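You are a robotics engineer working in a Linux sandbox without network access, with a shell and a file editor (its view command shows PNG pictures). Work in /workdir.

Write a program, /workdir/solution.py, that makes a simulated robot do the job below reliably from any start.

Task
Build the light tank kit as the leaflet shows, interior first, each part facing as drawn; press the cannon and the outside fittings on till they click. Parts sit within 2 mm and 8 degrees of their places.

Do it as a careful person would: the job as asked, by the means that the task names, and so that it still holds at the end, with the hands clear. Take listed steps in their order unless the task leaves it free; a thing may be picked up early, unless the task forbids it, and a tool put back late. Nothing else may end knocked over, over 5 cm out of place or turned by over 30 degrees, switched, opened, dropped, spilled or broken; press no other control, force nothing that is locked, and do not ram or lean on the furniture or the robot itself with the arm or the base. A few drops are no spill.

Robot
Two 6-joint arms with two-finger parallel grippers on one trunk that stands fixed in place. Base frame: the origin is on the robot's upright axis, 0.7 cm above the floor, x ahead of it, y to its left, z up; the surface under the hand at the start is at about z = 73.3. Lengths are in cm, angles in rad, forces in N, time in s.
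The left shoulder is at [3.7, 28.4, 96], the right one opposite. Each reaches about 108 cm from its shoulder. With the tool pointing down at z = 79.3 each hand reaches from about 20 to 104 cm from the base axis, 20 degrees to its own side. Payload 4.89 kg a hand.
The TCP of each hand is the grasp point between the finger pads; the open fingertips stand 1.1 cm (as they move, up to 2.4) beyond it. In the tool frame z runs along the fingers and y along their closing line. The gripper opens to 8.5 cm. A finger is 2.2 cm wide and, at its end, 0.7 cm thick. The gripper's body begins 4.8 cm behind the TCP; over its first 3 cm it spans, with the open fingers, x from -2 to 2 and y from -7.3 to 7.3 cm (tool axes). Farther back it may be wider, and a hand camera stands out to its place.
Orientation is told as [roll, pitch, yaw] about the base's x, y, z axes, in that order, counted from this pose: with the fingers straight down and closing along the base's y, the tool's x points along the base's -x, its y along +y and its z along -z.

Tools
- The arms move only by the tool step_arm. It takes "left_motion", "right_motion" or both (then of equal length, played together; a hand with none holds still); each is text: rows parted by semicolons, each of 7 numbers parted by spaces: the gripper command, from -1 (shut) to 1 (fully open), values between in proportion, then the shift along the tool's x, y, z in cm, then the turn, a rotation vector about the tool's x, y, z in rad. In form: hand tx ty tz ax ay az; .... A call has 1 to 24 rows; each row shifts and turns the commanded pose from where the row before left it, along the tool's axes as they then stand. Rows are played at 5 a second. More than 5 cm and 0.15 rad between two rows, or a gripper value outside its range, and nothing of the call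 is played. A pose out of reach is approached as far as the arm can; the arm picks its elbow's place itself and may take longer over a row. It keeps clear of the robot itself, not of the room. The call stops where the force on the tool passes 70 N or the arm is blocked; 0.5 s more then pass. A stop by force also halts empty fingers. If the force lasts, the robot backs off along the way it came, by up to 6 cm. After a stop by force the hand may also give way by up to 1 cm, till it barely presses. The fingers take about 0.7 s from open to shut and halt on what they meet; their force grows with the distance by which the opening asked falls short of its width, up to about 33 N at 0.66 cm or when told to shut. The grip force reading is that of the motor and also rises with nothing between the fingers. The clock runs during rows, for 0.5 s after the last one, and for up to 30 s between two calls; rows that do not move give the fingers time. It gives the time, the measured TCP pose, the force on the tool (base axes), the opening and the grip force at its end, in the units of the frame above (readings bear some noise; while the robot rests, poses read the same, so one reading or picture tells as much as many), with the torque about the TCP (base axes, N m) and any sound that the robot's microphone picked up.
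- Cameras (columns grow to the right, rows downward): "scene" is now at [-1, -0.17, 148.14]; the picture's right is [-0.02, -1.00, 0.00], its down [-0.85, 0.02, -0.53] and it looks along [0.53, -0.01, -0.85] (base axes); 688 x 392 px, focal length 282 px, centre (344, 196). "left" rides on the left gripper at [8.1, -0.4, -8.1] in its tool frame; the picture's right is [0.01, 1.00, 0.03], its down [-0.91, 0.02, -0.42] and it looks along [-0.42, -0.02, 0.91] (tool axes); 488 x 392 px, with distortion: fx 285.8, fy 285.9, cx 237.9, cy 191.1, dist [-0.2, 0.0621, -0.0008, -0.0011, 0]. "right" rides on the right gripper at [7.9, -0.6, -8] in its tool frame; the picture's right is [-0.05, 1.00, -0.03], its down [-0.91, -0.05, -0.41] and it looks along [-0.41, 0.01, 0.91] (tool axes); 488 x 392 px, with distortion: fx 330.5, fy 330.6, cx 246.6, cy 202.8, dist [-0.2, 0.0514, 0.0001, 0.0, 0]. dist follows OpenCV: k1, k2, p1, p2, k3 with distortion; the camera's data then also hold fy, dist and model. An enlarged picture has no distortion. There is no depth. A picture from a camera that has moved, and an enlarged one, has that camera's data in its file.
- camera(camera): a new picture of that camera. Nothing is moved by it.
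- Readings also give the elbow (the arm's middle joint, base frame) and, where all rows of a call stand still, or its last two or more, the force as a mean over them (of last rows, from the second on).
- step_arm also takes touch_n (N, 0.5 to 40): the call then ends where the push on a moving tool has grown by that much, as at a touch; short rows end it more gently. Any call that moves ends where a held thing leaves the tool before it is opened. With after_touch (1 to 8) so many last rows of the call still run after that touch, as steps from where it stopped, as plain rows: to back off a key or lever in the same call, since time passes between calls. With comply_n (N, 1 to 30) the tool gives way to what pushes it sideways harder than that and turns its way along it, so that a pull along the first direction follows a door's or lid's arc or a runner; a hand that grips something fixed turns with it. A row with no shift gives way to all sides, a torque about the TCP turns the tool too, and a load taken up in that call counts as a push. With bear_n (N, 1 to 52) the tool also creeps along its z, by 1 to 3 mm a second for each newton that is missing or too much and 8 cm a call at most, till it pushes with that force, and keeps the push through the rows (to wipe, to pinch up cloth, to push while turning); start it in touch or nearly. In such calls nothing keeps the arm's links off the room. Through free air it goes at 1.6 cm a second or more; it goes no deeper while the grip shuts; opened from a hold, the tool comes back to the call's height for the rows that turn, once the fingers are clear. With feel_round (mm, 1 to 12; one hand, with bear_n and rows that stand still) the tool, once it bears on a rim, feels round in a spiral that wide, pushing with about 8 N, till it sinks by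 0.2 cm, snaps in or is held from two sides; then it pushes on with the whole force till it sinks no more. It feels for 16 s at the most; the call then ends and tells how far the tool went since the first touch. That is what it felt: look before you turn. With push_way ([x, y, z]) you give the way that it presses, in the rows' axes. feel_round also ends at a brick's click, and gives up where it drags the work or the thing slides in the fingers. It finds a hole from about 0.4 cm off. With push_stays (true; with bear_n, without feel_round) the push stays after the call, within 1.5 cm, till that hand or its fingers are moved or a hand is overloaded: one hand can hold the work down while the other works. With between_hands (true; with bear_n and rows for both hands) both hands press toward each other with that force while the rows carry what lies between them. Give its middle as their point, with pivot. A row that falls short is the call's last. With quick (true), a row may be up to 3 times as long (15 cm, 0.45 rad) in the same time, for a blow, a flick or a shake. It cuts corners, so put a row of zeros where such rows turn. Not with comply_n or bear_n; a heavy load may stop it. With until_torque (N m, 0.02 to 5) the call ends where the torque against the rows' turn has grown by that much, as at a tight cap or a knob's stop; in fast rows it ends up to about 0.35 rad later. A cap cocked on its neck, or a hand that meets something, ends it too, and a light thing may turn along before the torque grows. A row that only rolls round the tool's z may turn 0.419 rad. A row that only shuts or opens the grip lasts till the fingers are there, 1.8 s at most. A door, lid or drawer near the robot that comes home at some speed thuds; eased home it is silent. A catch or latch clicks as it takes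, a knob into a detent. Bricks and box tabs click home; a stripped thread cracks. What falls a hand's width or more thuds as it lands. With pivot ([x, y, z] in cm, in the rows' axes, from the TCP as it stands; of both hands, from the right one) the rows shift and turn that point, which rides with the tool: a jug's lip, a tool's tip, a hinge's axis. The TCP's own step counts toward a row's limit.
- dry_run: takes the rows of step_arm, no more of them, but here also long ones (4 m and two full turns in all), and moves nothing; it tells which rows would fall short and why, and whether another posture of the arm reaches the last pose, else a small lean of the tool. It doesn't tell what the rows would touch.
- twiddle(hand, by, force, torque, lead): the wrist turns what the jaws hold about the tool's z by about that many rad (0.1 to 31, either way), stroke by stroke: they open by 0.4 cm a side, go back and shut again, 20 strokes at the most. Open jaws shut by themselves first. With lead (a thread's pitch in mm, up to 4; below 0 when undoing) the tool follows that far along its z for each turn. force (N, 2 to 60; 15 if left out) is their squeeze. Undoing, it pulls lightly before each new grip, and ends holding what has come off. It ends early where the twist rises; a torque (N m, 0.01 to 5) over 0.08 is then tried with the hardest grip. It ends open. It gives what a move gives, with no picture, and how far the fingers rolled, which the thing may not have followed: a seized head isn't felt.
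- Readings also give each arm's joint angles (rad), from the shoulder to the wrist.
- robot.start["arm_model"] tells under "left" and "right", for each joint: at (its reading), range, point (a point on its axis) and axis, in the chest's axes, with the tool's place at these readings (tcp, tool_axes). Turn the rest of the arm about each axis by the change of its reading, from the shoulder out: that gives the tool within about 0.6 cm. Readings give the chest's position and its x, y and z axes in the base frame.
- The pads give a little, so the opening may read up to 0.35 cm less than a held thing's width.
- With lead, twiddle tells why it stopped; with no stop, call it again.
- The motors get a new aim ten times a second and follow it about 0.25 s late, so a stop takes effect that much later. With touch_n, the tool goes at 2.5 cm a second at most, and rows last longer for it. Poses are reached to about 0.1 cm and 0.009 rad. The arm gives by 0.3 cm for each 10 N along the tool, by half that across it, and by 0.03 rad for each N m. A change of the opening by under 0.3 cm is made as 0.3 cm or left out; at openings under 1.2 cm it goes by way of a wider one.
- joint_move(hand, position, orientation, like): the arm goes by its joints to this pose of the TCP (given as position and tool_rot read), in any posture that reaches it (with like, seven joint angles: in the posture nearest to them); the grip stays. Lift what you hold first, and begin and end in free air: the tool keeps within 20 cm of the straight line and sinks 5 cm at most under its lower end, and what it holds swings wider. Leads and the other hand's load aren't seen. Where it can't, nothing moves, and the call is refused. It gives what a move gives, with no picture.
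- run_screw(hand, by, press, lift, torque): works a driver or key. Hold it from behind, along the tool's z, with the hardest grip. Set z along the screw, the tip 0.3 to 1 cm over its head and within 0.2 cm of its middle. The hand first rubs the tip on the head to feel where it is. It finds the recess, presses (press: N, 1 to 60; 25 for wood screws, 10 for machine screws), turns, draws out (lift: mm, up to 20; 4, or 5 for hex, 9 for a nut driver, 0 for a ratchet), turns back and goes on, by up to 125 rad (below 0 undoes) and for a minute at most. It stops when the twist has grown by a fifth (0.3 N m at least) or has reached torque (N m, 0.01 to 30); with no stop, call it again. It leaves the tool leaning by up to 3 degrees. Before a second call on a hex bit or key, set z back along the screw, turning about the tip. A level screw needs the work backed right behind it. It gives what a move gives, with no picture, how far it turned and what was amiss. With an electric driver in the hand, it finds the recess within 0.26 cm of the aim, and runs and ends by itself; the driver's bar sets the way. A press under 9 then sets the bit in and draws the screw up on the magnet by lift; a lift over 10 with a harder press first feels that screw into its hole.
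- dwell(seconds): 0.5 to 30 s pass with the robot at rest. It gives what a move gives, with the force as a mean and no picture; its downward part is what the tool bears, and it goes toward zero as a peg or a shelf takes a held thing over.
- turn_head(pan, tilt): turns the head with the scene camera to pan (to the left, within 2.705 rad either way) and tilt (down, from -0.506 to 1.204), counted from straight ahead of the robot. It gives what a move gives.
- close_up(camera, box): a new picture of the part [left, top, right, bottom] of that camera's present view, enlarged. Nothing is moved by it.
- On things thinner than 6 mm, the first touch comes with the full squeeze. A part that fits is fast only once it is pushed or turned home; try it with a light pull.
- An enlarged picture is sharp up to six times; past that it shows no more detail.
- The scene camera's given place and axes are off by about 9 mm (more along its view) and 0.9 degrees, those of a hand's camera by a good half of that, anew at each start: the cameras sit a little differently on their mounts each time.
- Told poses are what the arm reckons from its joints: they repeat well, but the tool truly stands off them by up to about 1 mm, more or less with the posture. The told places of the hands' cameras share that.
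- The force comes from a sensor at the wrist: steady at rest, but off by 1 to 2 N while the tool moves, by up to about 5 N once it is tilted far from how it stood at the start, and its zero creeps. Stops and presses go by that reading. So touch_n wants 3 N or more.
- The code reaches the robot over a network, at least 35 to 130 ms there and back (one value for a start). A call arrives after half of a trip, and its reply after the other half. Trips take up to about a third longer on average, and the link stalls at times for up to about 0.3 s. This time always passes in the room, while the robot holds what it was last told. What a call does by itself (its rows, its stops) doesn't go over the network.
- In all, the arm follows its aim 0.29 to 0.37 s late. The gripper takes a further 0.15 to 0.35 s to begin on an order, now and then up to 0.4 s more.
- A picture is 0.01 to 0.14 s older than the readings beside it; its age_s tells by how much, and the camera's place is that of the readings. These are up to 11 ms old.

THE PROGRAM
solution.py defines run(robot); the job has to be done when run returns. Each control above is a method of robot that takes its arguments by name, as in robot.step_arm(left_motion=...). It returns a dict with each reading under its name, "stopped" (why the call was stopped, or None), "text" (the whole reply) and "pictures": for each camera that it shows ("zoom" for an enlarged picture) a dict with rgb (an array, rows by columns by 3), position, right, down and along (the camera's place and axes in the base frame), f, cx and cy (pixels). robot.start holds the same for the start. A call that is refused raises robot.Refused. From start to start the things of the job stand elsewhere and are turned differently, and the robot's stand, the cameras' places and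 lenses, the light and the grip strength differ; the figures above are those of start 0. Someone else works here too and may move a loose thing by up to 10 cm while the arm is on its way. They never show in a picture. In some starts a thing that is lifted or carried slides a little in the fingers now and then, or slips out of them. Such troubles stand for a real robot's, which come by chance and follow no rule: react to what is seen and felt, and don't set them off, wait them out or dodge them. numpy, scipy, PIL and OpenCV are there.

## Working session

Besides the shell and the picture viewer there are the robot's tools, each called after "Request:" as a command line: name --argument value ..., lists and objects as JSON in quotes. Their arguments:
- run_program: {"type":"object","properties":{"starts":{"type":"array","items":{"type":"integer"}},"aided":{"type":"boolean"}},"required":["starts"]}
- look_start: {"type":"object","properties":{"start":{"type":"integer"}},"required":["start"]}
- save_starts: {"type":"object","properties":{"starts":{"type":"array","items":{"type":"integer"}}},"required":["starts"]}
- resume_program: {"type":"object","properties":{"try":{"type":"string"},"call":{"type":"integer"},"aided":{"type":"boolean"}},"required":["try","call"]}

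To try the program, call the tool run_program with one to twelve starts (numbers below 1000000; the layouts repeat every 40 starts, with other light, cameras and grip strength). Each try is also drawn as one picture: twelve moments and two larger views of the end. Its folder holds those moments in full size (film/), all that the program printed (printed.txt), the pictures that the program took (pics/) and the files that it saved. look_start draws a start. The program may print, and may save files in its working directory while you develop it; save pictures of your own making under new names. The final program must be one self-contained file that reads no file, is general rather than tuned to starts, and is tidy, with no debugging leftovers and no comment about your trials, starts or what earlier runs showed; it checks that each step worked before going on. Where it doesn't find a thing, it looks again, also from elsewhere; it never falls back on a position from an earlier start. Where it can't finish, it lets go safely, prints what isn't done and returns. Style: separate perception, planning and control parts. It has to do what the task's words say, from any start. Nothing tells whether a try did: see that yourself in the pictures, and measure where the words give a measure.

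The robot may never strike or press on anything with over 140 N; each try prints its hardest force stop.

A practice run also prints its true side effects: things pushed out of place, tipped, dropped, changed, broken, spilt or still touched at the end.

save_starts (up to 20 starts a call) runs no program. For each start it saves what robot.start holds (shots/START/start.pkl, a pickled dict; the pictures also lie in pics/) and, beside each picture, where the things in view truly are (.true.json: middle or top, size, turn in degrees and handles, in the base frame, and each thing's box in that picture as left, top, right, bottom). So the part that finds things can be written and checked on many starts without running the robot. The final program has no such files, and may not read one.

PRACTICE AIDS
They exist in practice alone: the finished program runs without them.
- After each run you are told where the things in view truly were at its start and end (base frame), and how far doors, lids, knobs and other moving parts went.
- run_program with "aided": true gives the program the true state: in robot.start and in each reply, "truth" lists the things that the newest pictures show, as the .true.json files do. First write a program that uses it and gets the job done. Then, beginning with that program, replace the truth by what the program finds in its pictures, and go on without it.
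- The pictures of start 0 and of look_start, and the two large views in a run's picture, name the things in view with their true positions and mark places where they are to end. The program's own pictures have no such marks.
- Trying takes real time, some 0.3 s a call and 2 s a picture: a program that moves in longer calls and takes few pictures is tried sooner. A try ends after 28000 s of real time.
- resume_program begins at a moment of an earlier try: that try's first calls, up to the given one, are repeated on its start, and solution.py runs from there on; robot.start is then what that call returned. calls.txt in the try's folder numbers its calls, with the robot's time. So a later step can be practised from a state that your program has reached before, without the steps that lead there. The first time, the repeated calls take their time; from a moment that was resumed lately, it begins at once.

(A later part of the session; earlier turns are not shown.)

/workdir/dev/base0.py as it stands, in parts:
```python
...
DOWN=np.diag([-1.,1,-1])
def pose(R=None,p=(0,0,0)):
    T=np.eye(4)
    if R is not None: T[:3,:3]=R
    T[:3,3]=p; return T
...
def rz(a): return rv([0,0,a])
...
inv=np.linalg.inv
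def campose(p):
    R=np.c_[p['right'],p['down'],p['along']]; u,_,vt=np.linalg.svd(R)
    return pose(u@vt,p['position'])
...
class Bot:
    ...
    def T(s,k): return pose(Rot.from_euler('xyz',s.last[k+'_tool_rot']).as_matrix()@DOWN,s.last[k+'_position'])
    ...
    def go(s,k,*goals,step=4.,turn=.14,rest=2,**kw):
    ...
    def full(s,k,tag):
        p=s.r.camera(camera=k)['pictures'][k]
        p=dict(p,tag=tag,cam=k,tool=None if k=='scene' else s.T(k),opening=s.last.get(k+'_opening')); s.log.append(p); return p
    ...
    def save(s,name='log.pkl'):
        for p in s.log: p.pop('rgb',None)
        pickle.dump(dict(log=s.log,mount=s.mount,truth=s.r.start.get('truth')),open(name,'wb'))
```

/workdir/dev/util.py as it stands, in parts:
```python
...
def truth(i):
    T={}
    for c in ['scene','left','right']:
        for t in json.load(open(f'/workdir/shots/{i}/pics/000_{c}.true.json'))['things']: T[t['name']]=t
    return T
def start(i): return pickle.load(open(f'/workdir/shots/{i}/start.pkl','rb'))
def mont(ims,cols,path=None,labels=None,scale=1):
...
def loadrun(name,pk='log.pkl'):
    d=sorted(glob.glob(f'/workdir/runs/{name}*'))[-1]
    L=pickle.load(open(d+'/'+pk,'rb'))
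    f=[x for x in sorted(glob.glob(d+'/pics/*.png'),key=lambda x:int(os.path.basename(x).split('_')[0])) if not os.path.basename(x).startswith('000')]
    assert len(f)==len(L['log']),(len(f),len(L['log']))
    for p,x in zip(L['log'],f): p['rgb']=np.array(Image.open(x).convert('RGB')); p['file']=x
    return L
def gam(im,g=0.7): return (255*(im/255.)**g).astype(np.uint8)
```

View /workdir/dev/v/a.png

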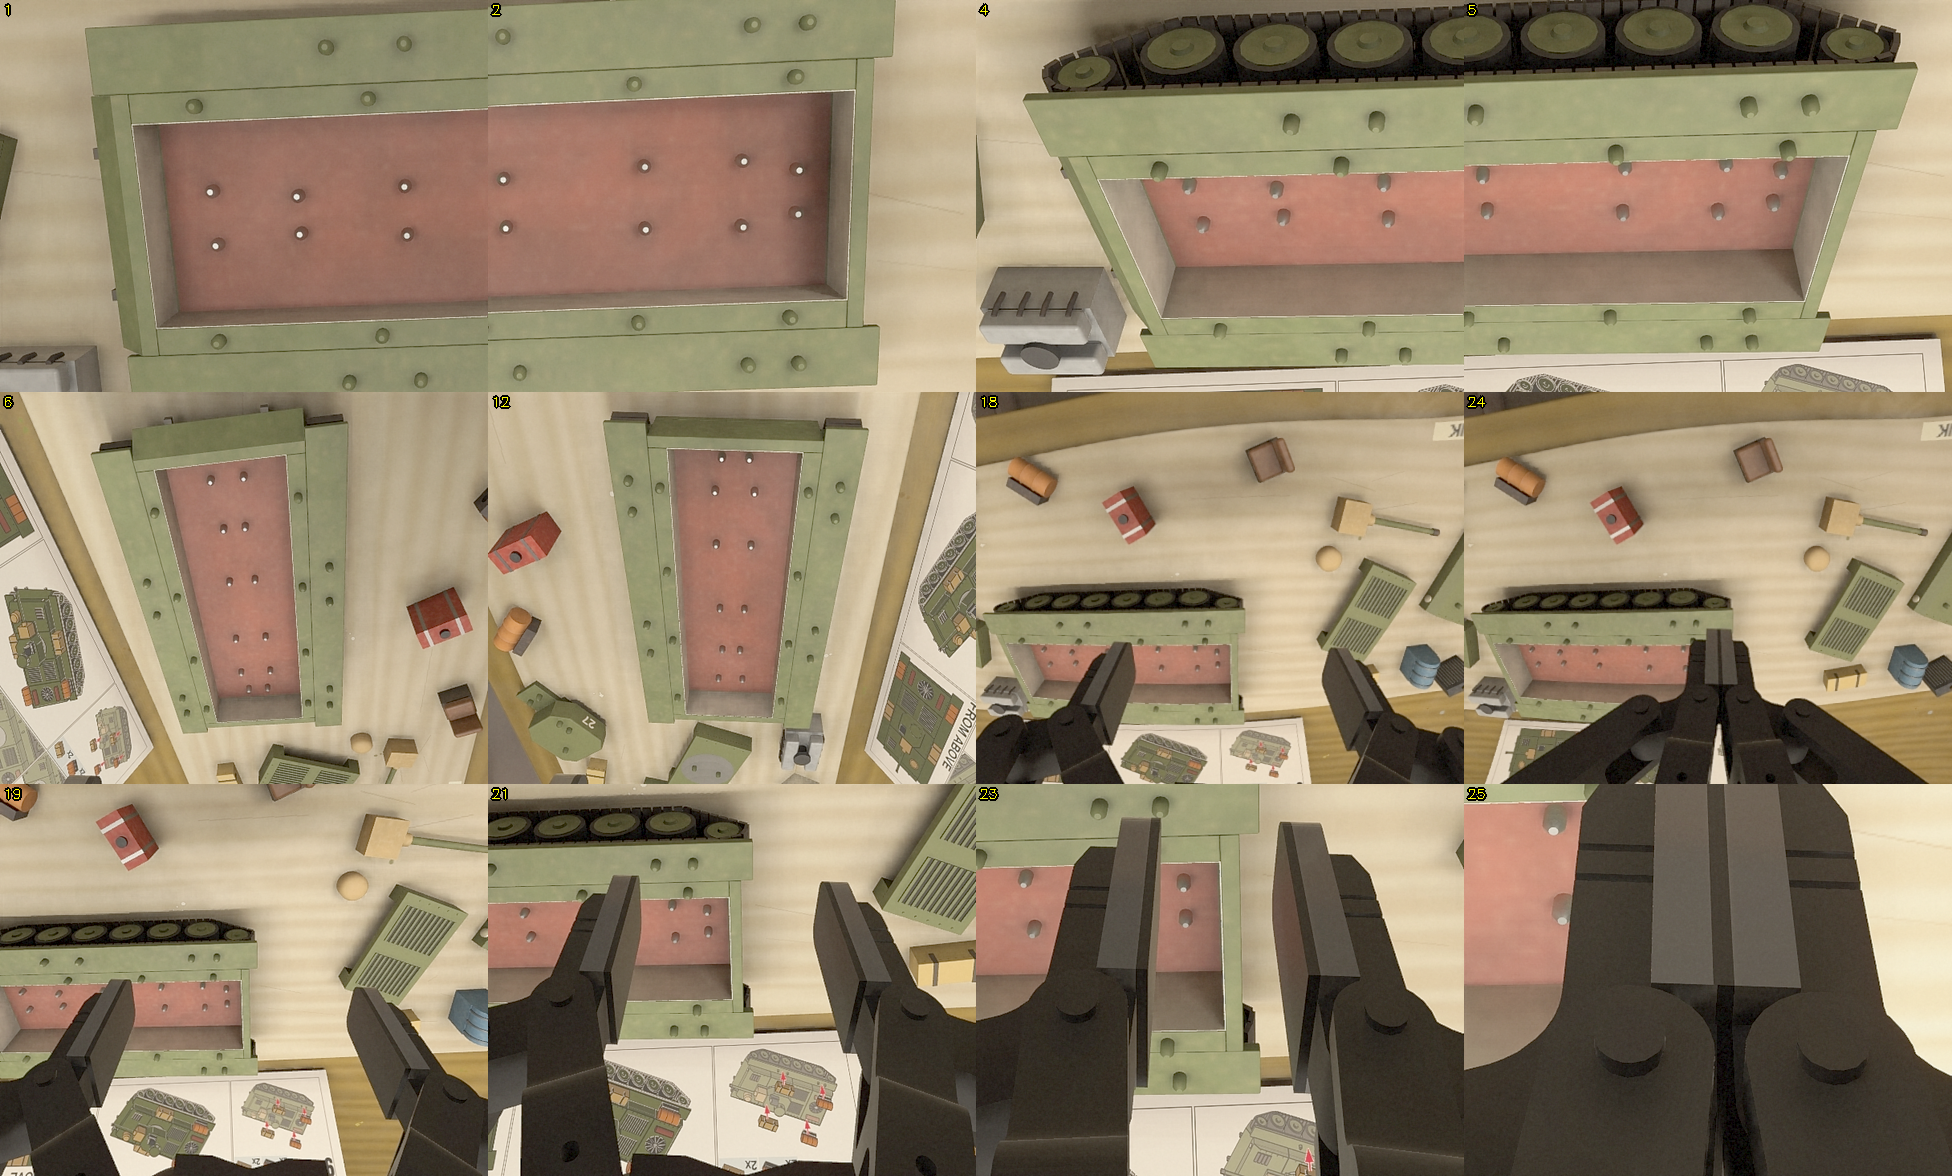

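```bash
cd /workdir
cat dev/base0.py > solution.py; cat >> solution.py <<'E'
def run(robot):
    b=Bot(robot); T={t['name']:t for t in robot.start['truth']}
    b.go('left',pose(DOWN,[36,29,118]),rest=0); b.go('right',pose(DOWN,[36,-29,118]),rest=0)
    H=np.array(T['tank lower hull']['centre'])
    p=b.full('scene','wide'); C=inv(campose(p))
    def box(P,tag):
        q=np.array(P)@C[:3,:3].T+C[:3,3]; u=q[:,:2]/q[:,2:]*p['f']+[344,196]
        bx=[int(x) for x in (*np.maximum(u.min(0),0),*np.minimum(u.max(0),[688,392]))]
        z=robot.close_up(camera='scene',box=bx)['pictures']['zoom']; b.log.append(dict(z,tag=tag,cam='scene'))
    P=np.array([t['centre'] for t in T.values()]); lo=P.min(0)-[7,9,0]; hi=P.max(0)+[7,9,0]
    box([[x,y,75] for x in (lo[0]-6,hi[0]+45) for y in (lo[1]-12,hi[1]+12)],'room')
    Y=np.linspace(lo[1],hi[1],4)
    for i in range(3): box([[x,y,75] for x in (lo[0],hi[0]) for y in (Y[i],Y[i+1])],'tile')
    box([H+[x,y,z] for x,z in ((10,-3),(36,26)) for y in (-20,22)],'leaflet')
    b.save()
E
```

```text
(no output)
```

Request:
run_program --starts '[0,1,2,5,8,27]' --aided true

```text
start 0: the program ran to its end; ended at 5 s after 8 calls; force stops 0; side effects: none; picture: runs/005_start0/film.png
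truly, at the start (base frame, cm): tank lower hull middle [49.2, -0.6, 76.8], turned -86.0 degrees; model gearbox middle [50.2, 32.8, 75.9], turned -84.0 degrees; model seat middle [30.0, 13.0, 76.1], turned -64.0 degrees; shell bin middle [59.2, -27.7, 76.0], turned -26.0 degrees; model engine middle [57.5, -17.7, 76.0], turned 92.0 degrees; model radiator middle [51.7, 37.8, 76.0], turned 35.0 degrees; model fuel cell middle [34.3, 2.2, 75.9], turned 118.0 degrees; tank nose deck middle [39.3, 35.1, 75.4], turned -107.0 degrees; tank turret deck middle [48.4, -23.5, 75.4], turned 162.0 degrees; tank grille deck middle [43.6, 24.1, 75.1], turned -109.0 degrees; tank exhaust deck middle [42.9, -33.9, 75.5], turned 167.0 degrees; tank turret middle [33.3, -18.0, 75.9], turned 131.0 degrees; model cannon middle [34.5, 24.3, 75.1], turned 84.0 degrees; tank cupola middle [69.3, 34.2, 74.1], turned -116.0 degrees; model searchlight middle [50.6, -40.0, 74.4], turned -2.0 degrees; round tank hatch middle [38.2, 19.3, 74.8], turned 12.0 degrees
truly, at the end (base frame, cm): tank lower hull middle [49.2, -0.6, 76.8], turned -86.0 degrees; model gearbox middle [50.2, 32.8, 75.9], turned -84.0 degrees; model seat middle [30.0, 13.0, 76.1], turned -64.0 degrees; shell bin middle [59.2, -27.7, 76.0], turned -26.0 degrees; model engine middle [57.5, -17.7, 76.0], turned 92.0 degrees; model radiator middle [51.7, 37.8, 76.0], turned 35.0 degrees; model fuel cell middle [34.3, 2.2, 75.9], turned 118.0 degrees; tank nose deck middle [39.3, 35.1, 75.4], turned -107.0 degrees; tank turret deck middle [48.4, -23.5, 75.4], turned 162.0 degrees; tank grille deck middle [43.6, 24.1, 75.1], turned -109.0 degrees; tank exhaust deck middle [42.9, -33.9, 75.5], turned 167.0 degrees; tank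 turret middle [33.3, -18.0, 75.9], turned 131.0 degrees; model cannon middle [34.5, 24.3, 75.1], turned 84.0 degrees; tank cupola middle [69.3, 34.2, 74.1], turned -116.0 degrees; model searchlight middle [50.6, -40.0, 74.4], turned -2.0 degrees; round tank hatch middle [38.2, 19.3, 74.8], turned 12.0 degrees

start 1: the program ran to its end; ended at 5 s after 8 calls; force stops 0; side effects: none; picture: runs/005_start1/film.png
truly, at the start (base frame, cm): tank lower hull middle [79.9, -3.1, 77.9], turned -89.0 degrees; model gearbox middle [86.4, 29.0, 77.2], turned -171.0 degrees; model seat middle [60.6, 15.5, 77.3], turned 88.0 degrees; shell bin middle [77.1, -32.9, 77.3], turned -61.0 degrees; model engine middle [90.1, -21.6, 77.2], turned -168.0 degrees; model radiator middle [78.2, -18.0, 77.2], turned -29.0 degrees; model fuel cell middle [91.7, -15.6, 77.2], turned -64.0 degrees; tank nose deck middle [86.4, -43.4, 76.3], turned -134.0 degrees; tank turret deck middle [77.3, 20.4, 76.7], turned 94.0 degrees; tank grille deck middle [73.3, 28.4, 76.4], turned 77.0 degrees; tank exhaust deck middle [80.9, -26.7, 76.8], turned -91.0 degrees; tank turret middle [66.1, -25.0, 77.1], turned 102.0 degrees; model cannon middle [68.6, 19.0, 76.4], turned -98.0 degrees; tank cupola middle [65.3, 31.1, 76.3], turned 121.0 degrees; model searchlight middle [96.5, -42.9, 75.3], turned -99.0 degrees; round tank hatch middle [87.0, 17.5, 76.1], turned 124.0 degrees
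truly, at the end (base frame, cm): tank lower hull middle [79.9, -3.1, 77.9], turned -89.0 degrees; model gearbox middle [86.4, 29.0, 77.2], turned -171.0 degrees; model seat middle [60.6, 15.5, 77.3], turned 88.0 degrees; shell bin middle [77.1, -32.9, 77.3], turned -61.0 degrees; model engine middle [90.1, -21.6, 77.2], turned -168.0 degrees; model radiator middle [78.2, -18.0, 77.2], turned -29.0 degrees; model fuel cell middle [91.7, -15.6, 77.2], turned -64.0 degrees; tank nose deck middle [86.4, -43.4, 76.3], turned -134.0 degrees; tank turret deck middle [77.3, 20.4, 76.7], turned 94.0 degrees; tank grille deck middle [73.3, 28.4, 76.4], turned 77.0 degrees; tank exhaust deck middle [80.9, -26.7, 76.8], turned -91.0 degrees; tank turret middle [66.1, -25.0, 77.1], turned 102.0 degrees; model cannon middle [68.6, 19.0, 76.4], turned -98.0 degrees; tank cupola middle [65.3, 31.1, 76.3], turned 121.0 degrees; model searchlight middle [96.5, -42.9, 75.3], turned -99.0 degrees; round tank hatch middle [87.0, 17.5, 76.1], turned 124.0 degrees

start 2: the program ran to its end; ended at 5 s after 8 calls; force stops 0; side effects: none; picture: runs/005_start2/film.png
truly, at the start (base frame, cm): tank lower hull middle [72.4, -1.9, 78.2], turned -107.0 degrees; model gearbox middle [76.9, 28.0, 77.4], turned -106.0 degrees; model seat middle [59.1, -8.9, 77.6], turned -63.0 degrees; shell bin middle [72.4, -37.2, 77.5], turned -99.0 degrees; model engine middle [80.0, -17.0, 77.5], turned -52.0 degrees; model radiator middle [80.4, 34.6, 77.5], turned -10.0 degrees; model fuel cell middle [86.7, -39.9, 75.7], turned -54.0 degrees; tank nose deck middle [55.8, -39.0, 76.8], turned 93.0 degrees; tank turret deck middle [72.9, -46.3, 76.1], turned 70.0 degrees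; tank grille deck middle [68.4, 31.4, 76.7], turned 117.0 degrees; tank exhaust deck middle [69.7, 22.6, 77.0], turned -67.0 degrees; tank turret middle [56.5, -26.0, 77.4], turned -89.0 degrees; model cannon middle [58.5, 20.5, 76.6], turned 97.0 degrees; tank cupola middle [58.1, 36.2, 76.6], turned 38.0 degrees; model searchlight middle [65.6, -26.8, 76.4], turned -48.0 degrees; round tank hatch middle [78.0, 15.6, 76.4], turned 112.0 degrees
truly, at the end (base frame, cm): tank lower hull middle [72.4, -1.9, 78.2], turned -107.0 degrees; model gearbox middle [76.9, 28.0, 77.4], turned -106.0 degrees; model seat middle [59.1, -8.9, 77.6], turned -63.0 degrees; shell bin middle [72.4, -37.2, 77.5], turned -99.0 degrees; model engine middle [80.0, -17.0, 77.5], turned -52.0 degrees; model radiator middle [80.4, 34.6, 77.5], turned -10.0 degrees; model fuel cell middle [86.7, -39.9, 75.7], turned -54.0 degrees; tank nose deck middle [55.8, -39.0, 76.8], turned 93.0 degrees; tank turret deck middle [72.9, -46.3, 76.1], turned 70.0 degrees; tank grille deck middle [68.4, 31.4, 76.7], turned 117.0 degrees; tank exhaust deck middle [69.7, 22.6, 77.0], turned -67.0 degrees; tank turret middle [56.5, -26.0, 77.4], turned -89.0 degrees; model cannon middle [58.5, 20.5, 76.6], turned 97.0 degrees; tank cupola middle [58.1, 36.2, 76.6], turned 38.0 degrees; model searchlight middle [65.6, -26.8, 76.4], turned -48.0 degrees; round tank hatch middle [78.0, 15.6, 76.4], turned 112.0 degrees

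start 5: the program ran to its end; ended at 5 s after 8 calls; force stops 0; side effects: none; picture: runs/005_start5/film.png
truly, at the start (base frame, cm): tank lower hull middle [46.9, -10.9, 77.5], turned -100.0 degrees; model gearbox middle [56.5, 15.6, 76.6], turned 169.0 degrees; model seat middle [31.4, 3.0, 76.8], turned -79.0 degrees; shell bin middle [52.4, -49.4, 76.7], turned 136.0 degrees; model engine middle [41.8, -46.5, 76.7], turned -107.0 degrees; model radiator middle [56.1, 21.2, 76.7], turned 19.0 degrees; model fuel cell middle [35.5, -16.6, 76.6], turned 133.0 degrees; tank nose deck middle [37.1, -59.1, 75.3], turned 108.0 degrees; tank turret deck middle [43.5, -36.8, 76.1], turned 101.0 degrees; tank grille deck middle [44.8, 18.7, 75.8], turned -113.0 degrees; tank exhaust deck middle [46.3, 10.4, 76.2], turned 75.0 degrees; tank turret middle [30.0, -33.9, 76.6], turned 82.0 degrees; model cannon middle [37.3, 8.0, 75.8], turned 70.0 degrees; tank cupola middle [34.8, 20.7, 75.7], turned -157.0 degrees; model searchlight middle [49.0, -57.6, 75.1], turned -112.0 degrees; round tank hatch middle [48.1, 5.2, 75.6], turned 78.0 degrees
truly, at the end (base frame, cm): tank lower hull middle [46.9, -10.9, 77.5], turned -100.0 degrees; model gearbox middle [56.5, 15.6, 76.6], turned 169.0 degrees; model seat middle [31.4, 3.0, 76.8], turned -79.0 degrees; shell bin middle [52.4, -49.4, 76.7], turned 136.0 degrees; model engine middle [41.8, -46.5, 76.7], turned -107.0 degrees; model radiator middle [56.1, 21.2, 76.7], turned 19.0 degrees; model fuel cell middle [35.5, -16.6, 76.6], turned 133.0 degrees; tank nose deck middle [37.1, -59.1, 75.3], turned 108.0 degrees; tank turret deck middle [43.5, -36.8, 76.1], turned 101.0 degrees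; tank grille deck middle [44.8, 18.7, 75.8], turned -113.0 degrees; tank exhaust deck middle [46.3, 10.4, 76.2], turned 75.0 degrees; tank turret middle [30.0, -33.9, 76.6], turned 82.0 degrees; model cannon middle [37.3, 8.0, 75.8], turned 70.0 degrees; tank cupola middle [34.8, 20.7, 75.7], turned -157.0 degrees; model searchlight middle [49.0, -57.6, 75.1], turned -112.0 degrees; round tank hatch middle [48.1, 5.2, 75.6], turned 78.0 degrees

start 8: the program ran to its end; ended at 5 s after 8 calls; force stops 0; side effects: none; picture: runs/005_start8/film.png
truly, at the start (base frame, cm): tank lower hull middle [67.3, -24.5, 77.0], turned -87.0 degrees; model gearbox middle [80.1, 2.4, 76.2], turned 85.0 degrees; model seat middle [53.7, -21.0, 76.3], turned 54.0 degrees; shell bin middle [74.5, -45.9, 76.3], turned -116.0 degrees; model engine middle [68.7, -72.0, 75.4], turned -115.0 degrees; model radiator middle [68.1, -43.6, 76.2], turned -105.0 degrees; model fuel cell middle [78.3, 9.4, 76.2], turned -15.0 degrees; tank nose deck middle [52.2, -65.6, 75.2], turned -99.0 degrees; tank turret deck middle [69.6, -3.5, 75.6], turned -95.0 degrees; tank grille deck middle [66.5, -51.5, 75.3], turned 85.0 degrees; tank exhaust deck middle [70.0, 5.6, 75.7], turned -95.0 degrees; tank turret middle [53.3, -48.5, 76.1], turned 11.0 degrees; model cannon middle [57.9, -4.2, 75.3], turned 93.0 degrees; tank cupola middle [52.8, -36.2, 75.2], turned 128.0 degrees; model searchlight middle [59.0, -42.0, 75.1], turned -58.0 degrees; round tank hatch middle [55.2, 2.2, 75.1], turned -82.0 degrees
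truly, at the end (base frame, cm): tank lower hull middle [67.3, -24.5, 77.0], turned -87.0 degrees; model gearbox middle [80.1, 2.4, 76.2], turned 85.0 degrees; model seat middle [53.7, -21.0, 76.3], turned 54.0 degrees; shell bin middle [74.5, -45.9, 76.3], turned -116.0 degrees; model engine middle [68.7, -72.0, 75.4], turned -115.0 degrees; model radiator middle [68.1, -43.6, 76.2], turned -105.0 degrees; model fuel cell middle [78.3, 9.4, 76.2], turned -15.0 degrees; tank nose deck middle [52.2, -65.6, 75.2], turned -99.0 degrees; tank turret deck middle [69.6, -3.5, 75.6], turned -95.0 degrees; tank grille deck middle [66.5, -51.5, 75.3], turned 85.0 degrees; tank exhaust deck middle [70.0, 5.6, 75.7], turned -95.0 degrees; tank turret middle [53.3, -48.5, 76.1], turned 11.0 degrees; model cannon middle [57.9, -4.2, 75.3], turned 93.0 degrees; tank cupola middle [52.8, -36.2, 75.2], turned 128.0 degrees; model searchlight middle [59.0, -42.0, 75.1], turned -58.0 degrees; round tank hatch middle [55.2, 2.2, 75.1], turned -82.0 degrees

start 27: the program ran to its end; ended at 5 s after 8 calls; force stops 0; side effects: none; picture: runs/005_start27/film.png
truly, at the start (base frame, cm): tank lower hull middle [76.1, 19.1, 77.7], turned -49.0 degrees; model gearbox middle [63.4, 39.8, 77.0], turned 105.0 degrees; model seat middle [41.1, 38.1, 76.2], turned -13.0 degrees; shell bin middle [96.2, -1.4, 77.1], turned 119.0 degrees; model engine middle [94.5, -20.1, 77.0], turned -40.0 degrees; model radiator middle [66.1, 2.6, 77.0], turned 132.0 degrees; model fuel cell middle [56.2, 44.7, 77.0], turned -114.0 degrees; tank nose deck middle [103.8, -12.8, 76.5], turned 96.0 degrees; tank turret deck middle [86.0, -8.8, 76.5], turned 165.0 degrees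; tank grille deck middle [58.1, 28.6, 76.2], turned -51.0 degrees; tank exhaust deck middle [52.2, 34.4, 76.5], turned 152.0 degrees; tank turret middle [74.3, -12.7, 76.9], turned -24.0 degrees; model cannon middle [51.4, 20.9, 76.2], turned -57.0 degrees; tank cupola middle [68.0, 41.2, 75.7], turned -124.0 degrees; model searchlight middle [89.9, -25.1, 76.0], turned -34.0 degrees; round tank hatch middle [59.2, 11.3, 75.9], turned 40.0 degrees
truly, at the end (base frame, cm): tank lower hull middle [76.1, 19.1, 77.7], turned -49.0 degrees; model gearbox middle [63.4, 39.8, 77.0], turned 105.0 degrees; model seat middle [41.1, 38.1, 76.2], turned -13.0 degrees; shell bin middle [96.2, -1.4, 77.1], turned 119.0 degrees; model engine middle [94.5, -20.1, 77.0], turned -40.0 degrees; model radiator middle [66.1, 2.6, 77.0], turned 132.0 degrees; model fuel cell middle [56.2, 44.7, 77.0], turned -114.0 degrees; tank nose deck middle [103.8, -12.8, 76.5], turned 96.0 degrees; tank turret deck middle [86.0, -8.8, 76.5], turned 165.0 degrees; tank grille deck middle [58.1, 28.6, 76.2], turned -51.0 degrees; tank exhaust deck middle [52.2, 34.4, 76.5], turned 152.0 degrees; tank turret middle [74.3, -12.7, 76.9], turned -24.0 degrees; model cannon middle [51.4, 20.9, 76.2], turned -57.0 degrees; tank cupola middle [68.0, 41.2, 75.7], turned -124.0 degrees; model searchlight middle [89.9, -25.1, 76.0], turned -34.0 degrees; round tank hatch middle [59.2, 11.3, 75.9], turned 40.0 degrees
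```

```bash
cd /workdir; ls runs
```

```text
003_start0
004_start0
005_start0
005_start1
005_start2
005_start27
005_start5
005_start8
```

```bash
cd /workdir/dev; ls -l --time-style=full-iso ../runs/005*/log.pkl | cut -c40-; python3 -c "
from util import *
names=list(truth(0)); S=np.array([[truth(i)[n]['size'] for n in names] for i in range(40)]).reshape(40,-1)
u,d,vt=np.linalg.svd(S,full_matrices=False); s=np.abs(u[:,0]); n=np.abs(vt[0])*d[0]
k=24.3/n[0]; n*=k; s/=k
print(np.round(s,4)); print(np.abs(S-np.outer(s,n)).max())
for a,b in zip(names,n.reshape(-1,3)): print(a,np.round(b,3))
np.save('scales.npy',s)
# ortho views for measuring
from base0 import *
L=loadrun('004')['log']; T=truth(0)
def ortho(p,c,yaw,z,hx,hy,r):
    X,Y=np.meshgrid(np.arange(-hx*r,hx*r)/r,-np.arange(-hy*r,hy*r)/r)
    P=np.dstack([X*s[0],Y*s[0],0*X])@rz(np.radians(yaw)).T+[c[0],c[1],z]
    C=inv(campose(p)); q=P@C[:3,:3].T+C[:3,3]
    im=cv2.remap(gam(p['rgb']),(q[...,0]/q[...,2]*p['f']+p['cx']).astype('f4'),(q[...,1]/q[...,2]*p['f']+p['cy']).astype('f4'),cv2.INTER_CUBIC)
    return im
h=T['tank lower hull']
mont([ortho(L[0],h['centre'],h['yaw'],78.7,13,7.5,50)],1,'v/a.png')
"
```

```text
4 22:08:32.430268465 +0000 ../runs/005_start0/log.pkl
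4 22:08:47.940630981 +0000 ../runs/005_start1/log.pkl
4 22:08:50.458366499 +0000 ../runs/005_start2/log.pkl
4 22:08:18.030732973 +0000 ../runs/005_start27/log.pkl
4 22:08:19.764994520 +0000 ../runs/005_start5/log.pkl
4 22:08:18.954771998 +0000 ../runs/005_start8/log.pkl
[1.0468 0.9659 0.9906 1.0474 1.0172 1.0071 0.9718 0.9214 1.049  1.0587
 1.0425 1.0354 1.0028 1.0412 0.9882 1.0495 1.0399 0.9725 0.9307 0.9961
 0.9604 0.9662 0.9212 0.9508 1.0471 1.0107 1.0789 0.9667 0.9777 1.0172
 0.9349 1.0495 1.0375 1.0789 1.0572 0.945  1.0587 0.9706 1.0354 0.9251]
0.065890312633206
tank lower hull [24.3   13.651  5.026]
model gearbox [2.602 3.414 3.414]
model seat [2.398 2.602 3.712]
shell bin [3.414 3.217 3.615]
model engine [4.825 3.414 3.516]
model radiator [1.417 3.615 3.516]
model fuel cell [1.616 3.615 3.414]
tank nose deck [5.824 9.439 2.398]
tank turret deck [5.824 9.439 2.398]
tank grille deck [5.218 9.439 1.81 ]
tank exhaust deck [5.321 9.439 2.577]
tank turret [8.535 5.625 3.314]
model cannon [9.635 2.602 1.81 ]
tank cupola [2.701 2.701 1.616]
model searchlight [2.196 1.417 2.099]
round tank hatch [2.099 2.099 1.32 ]
```

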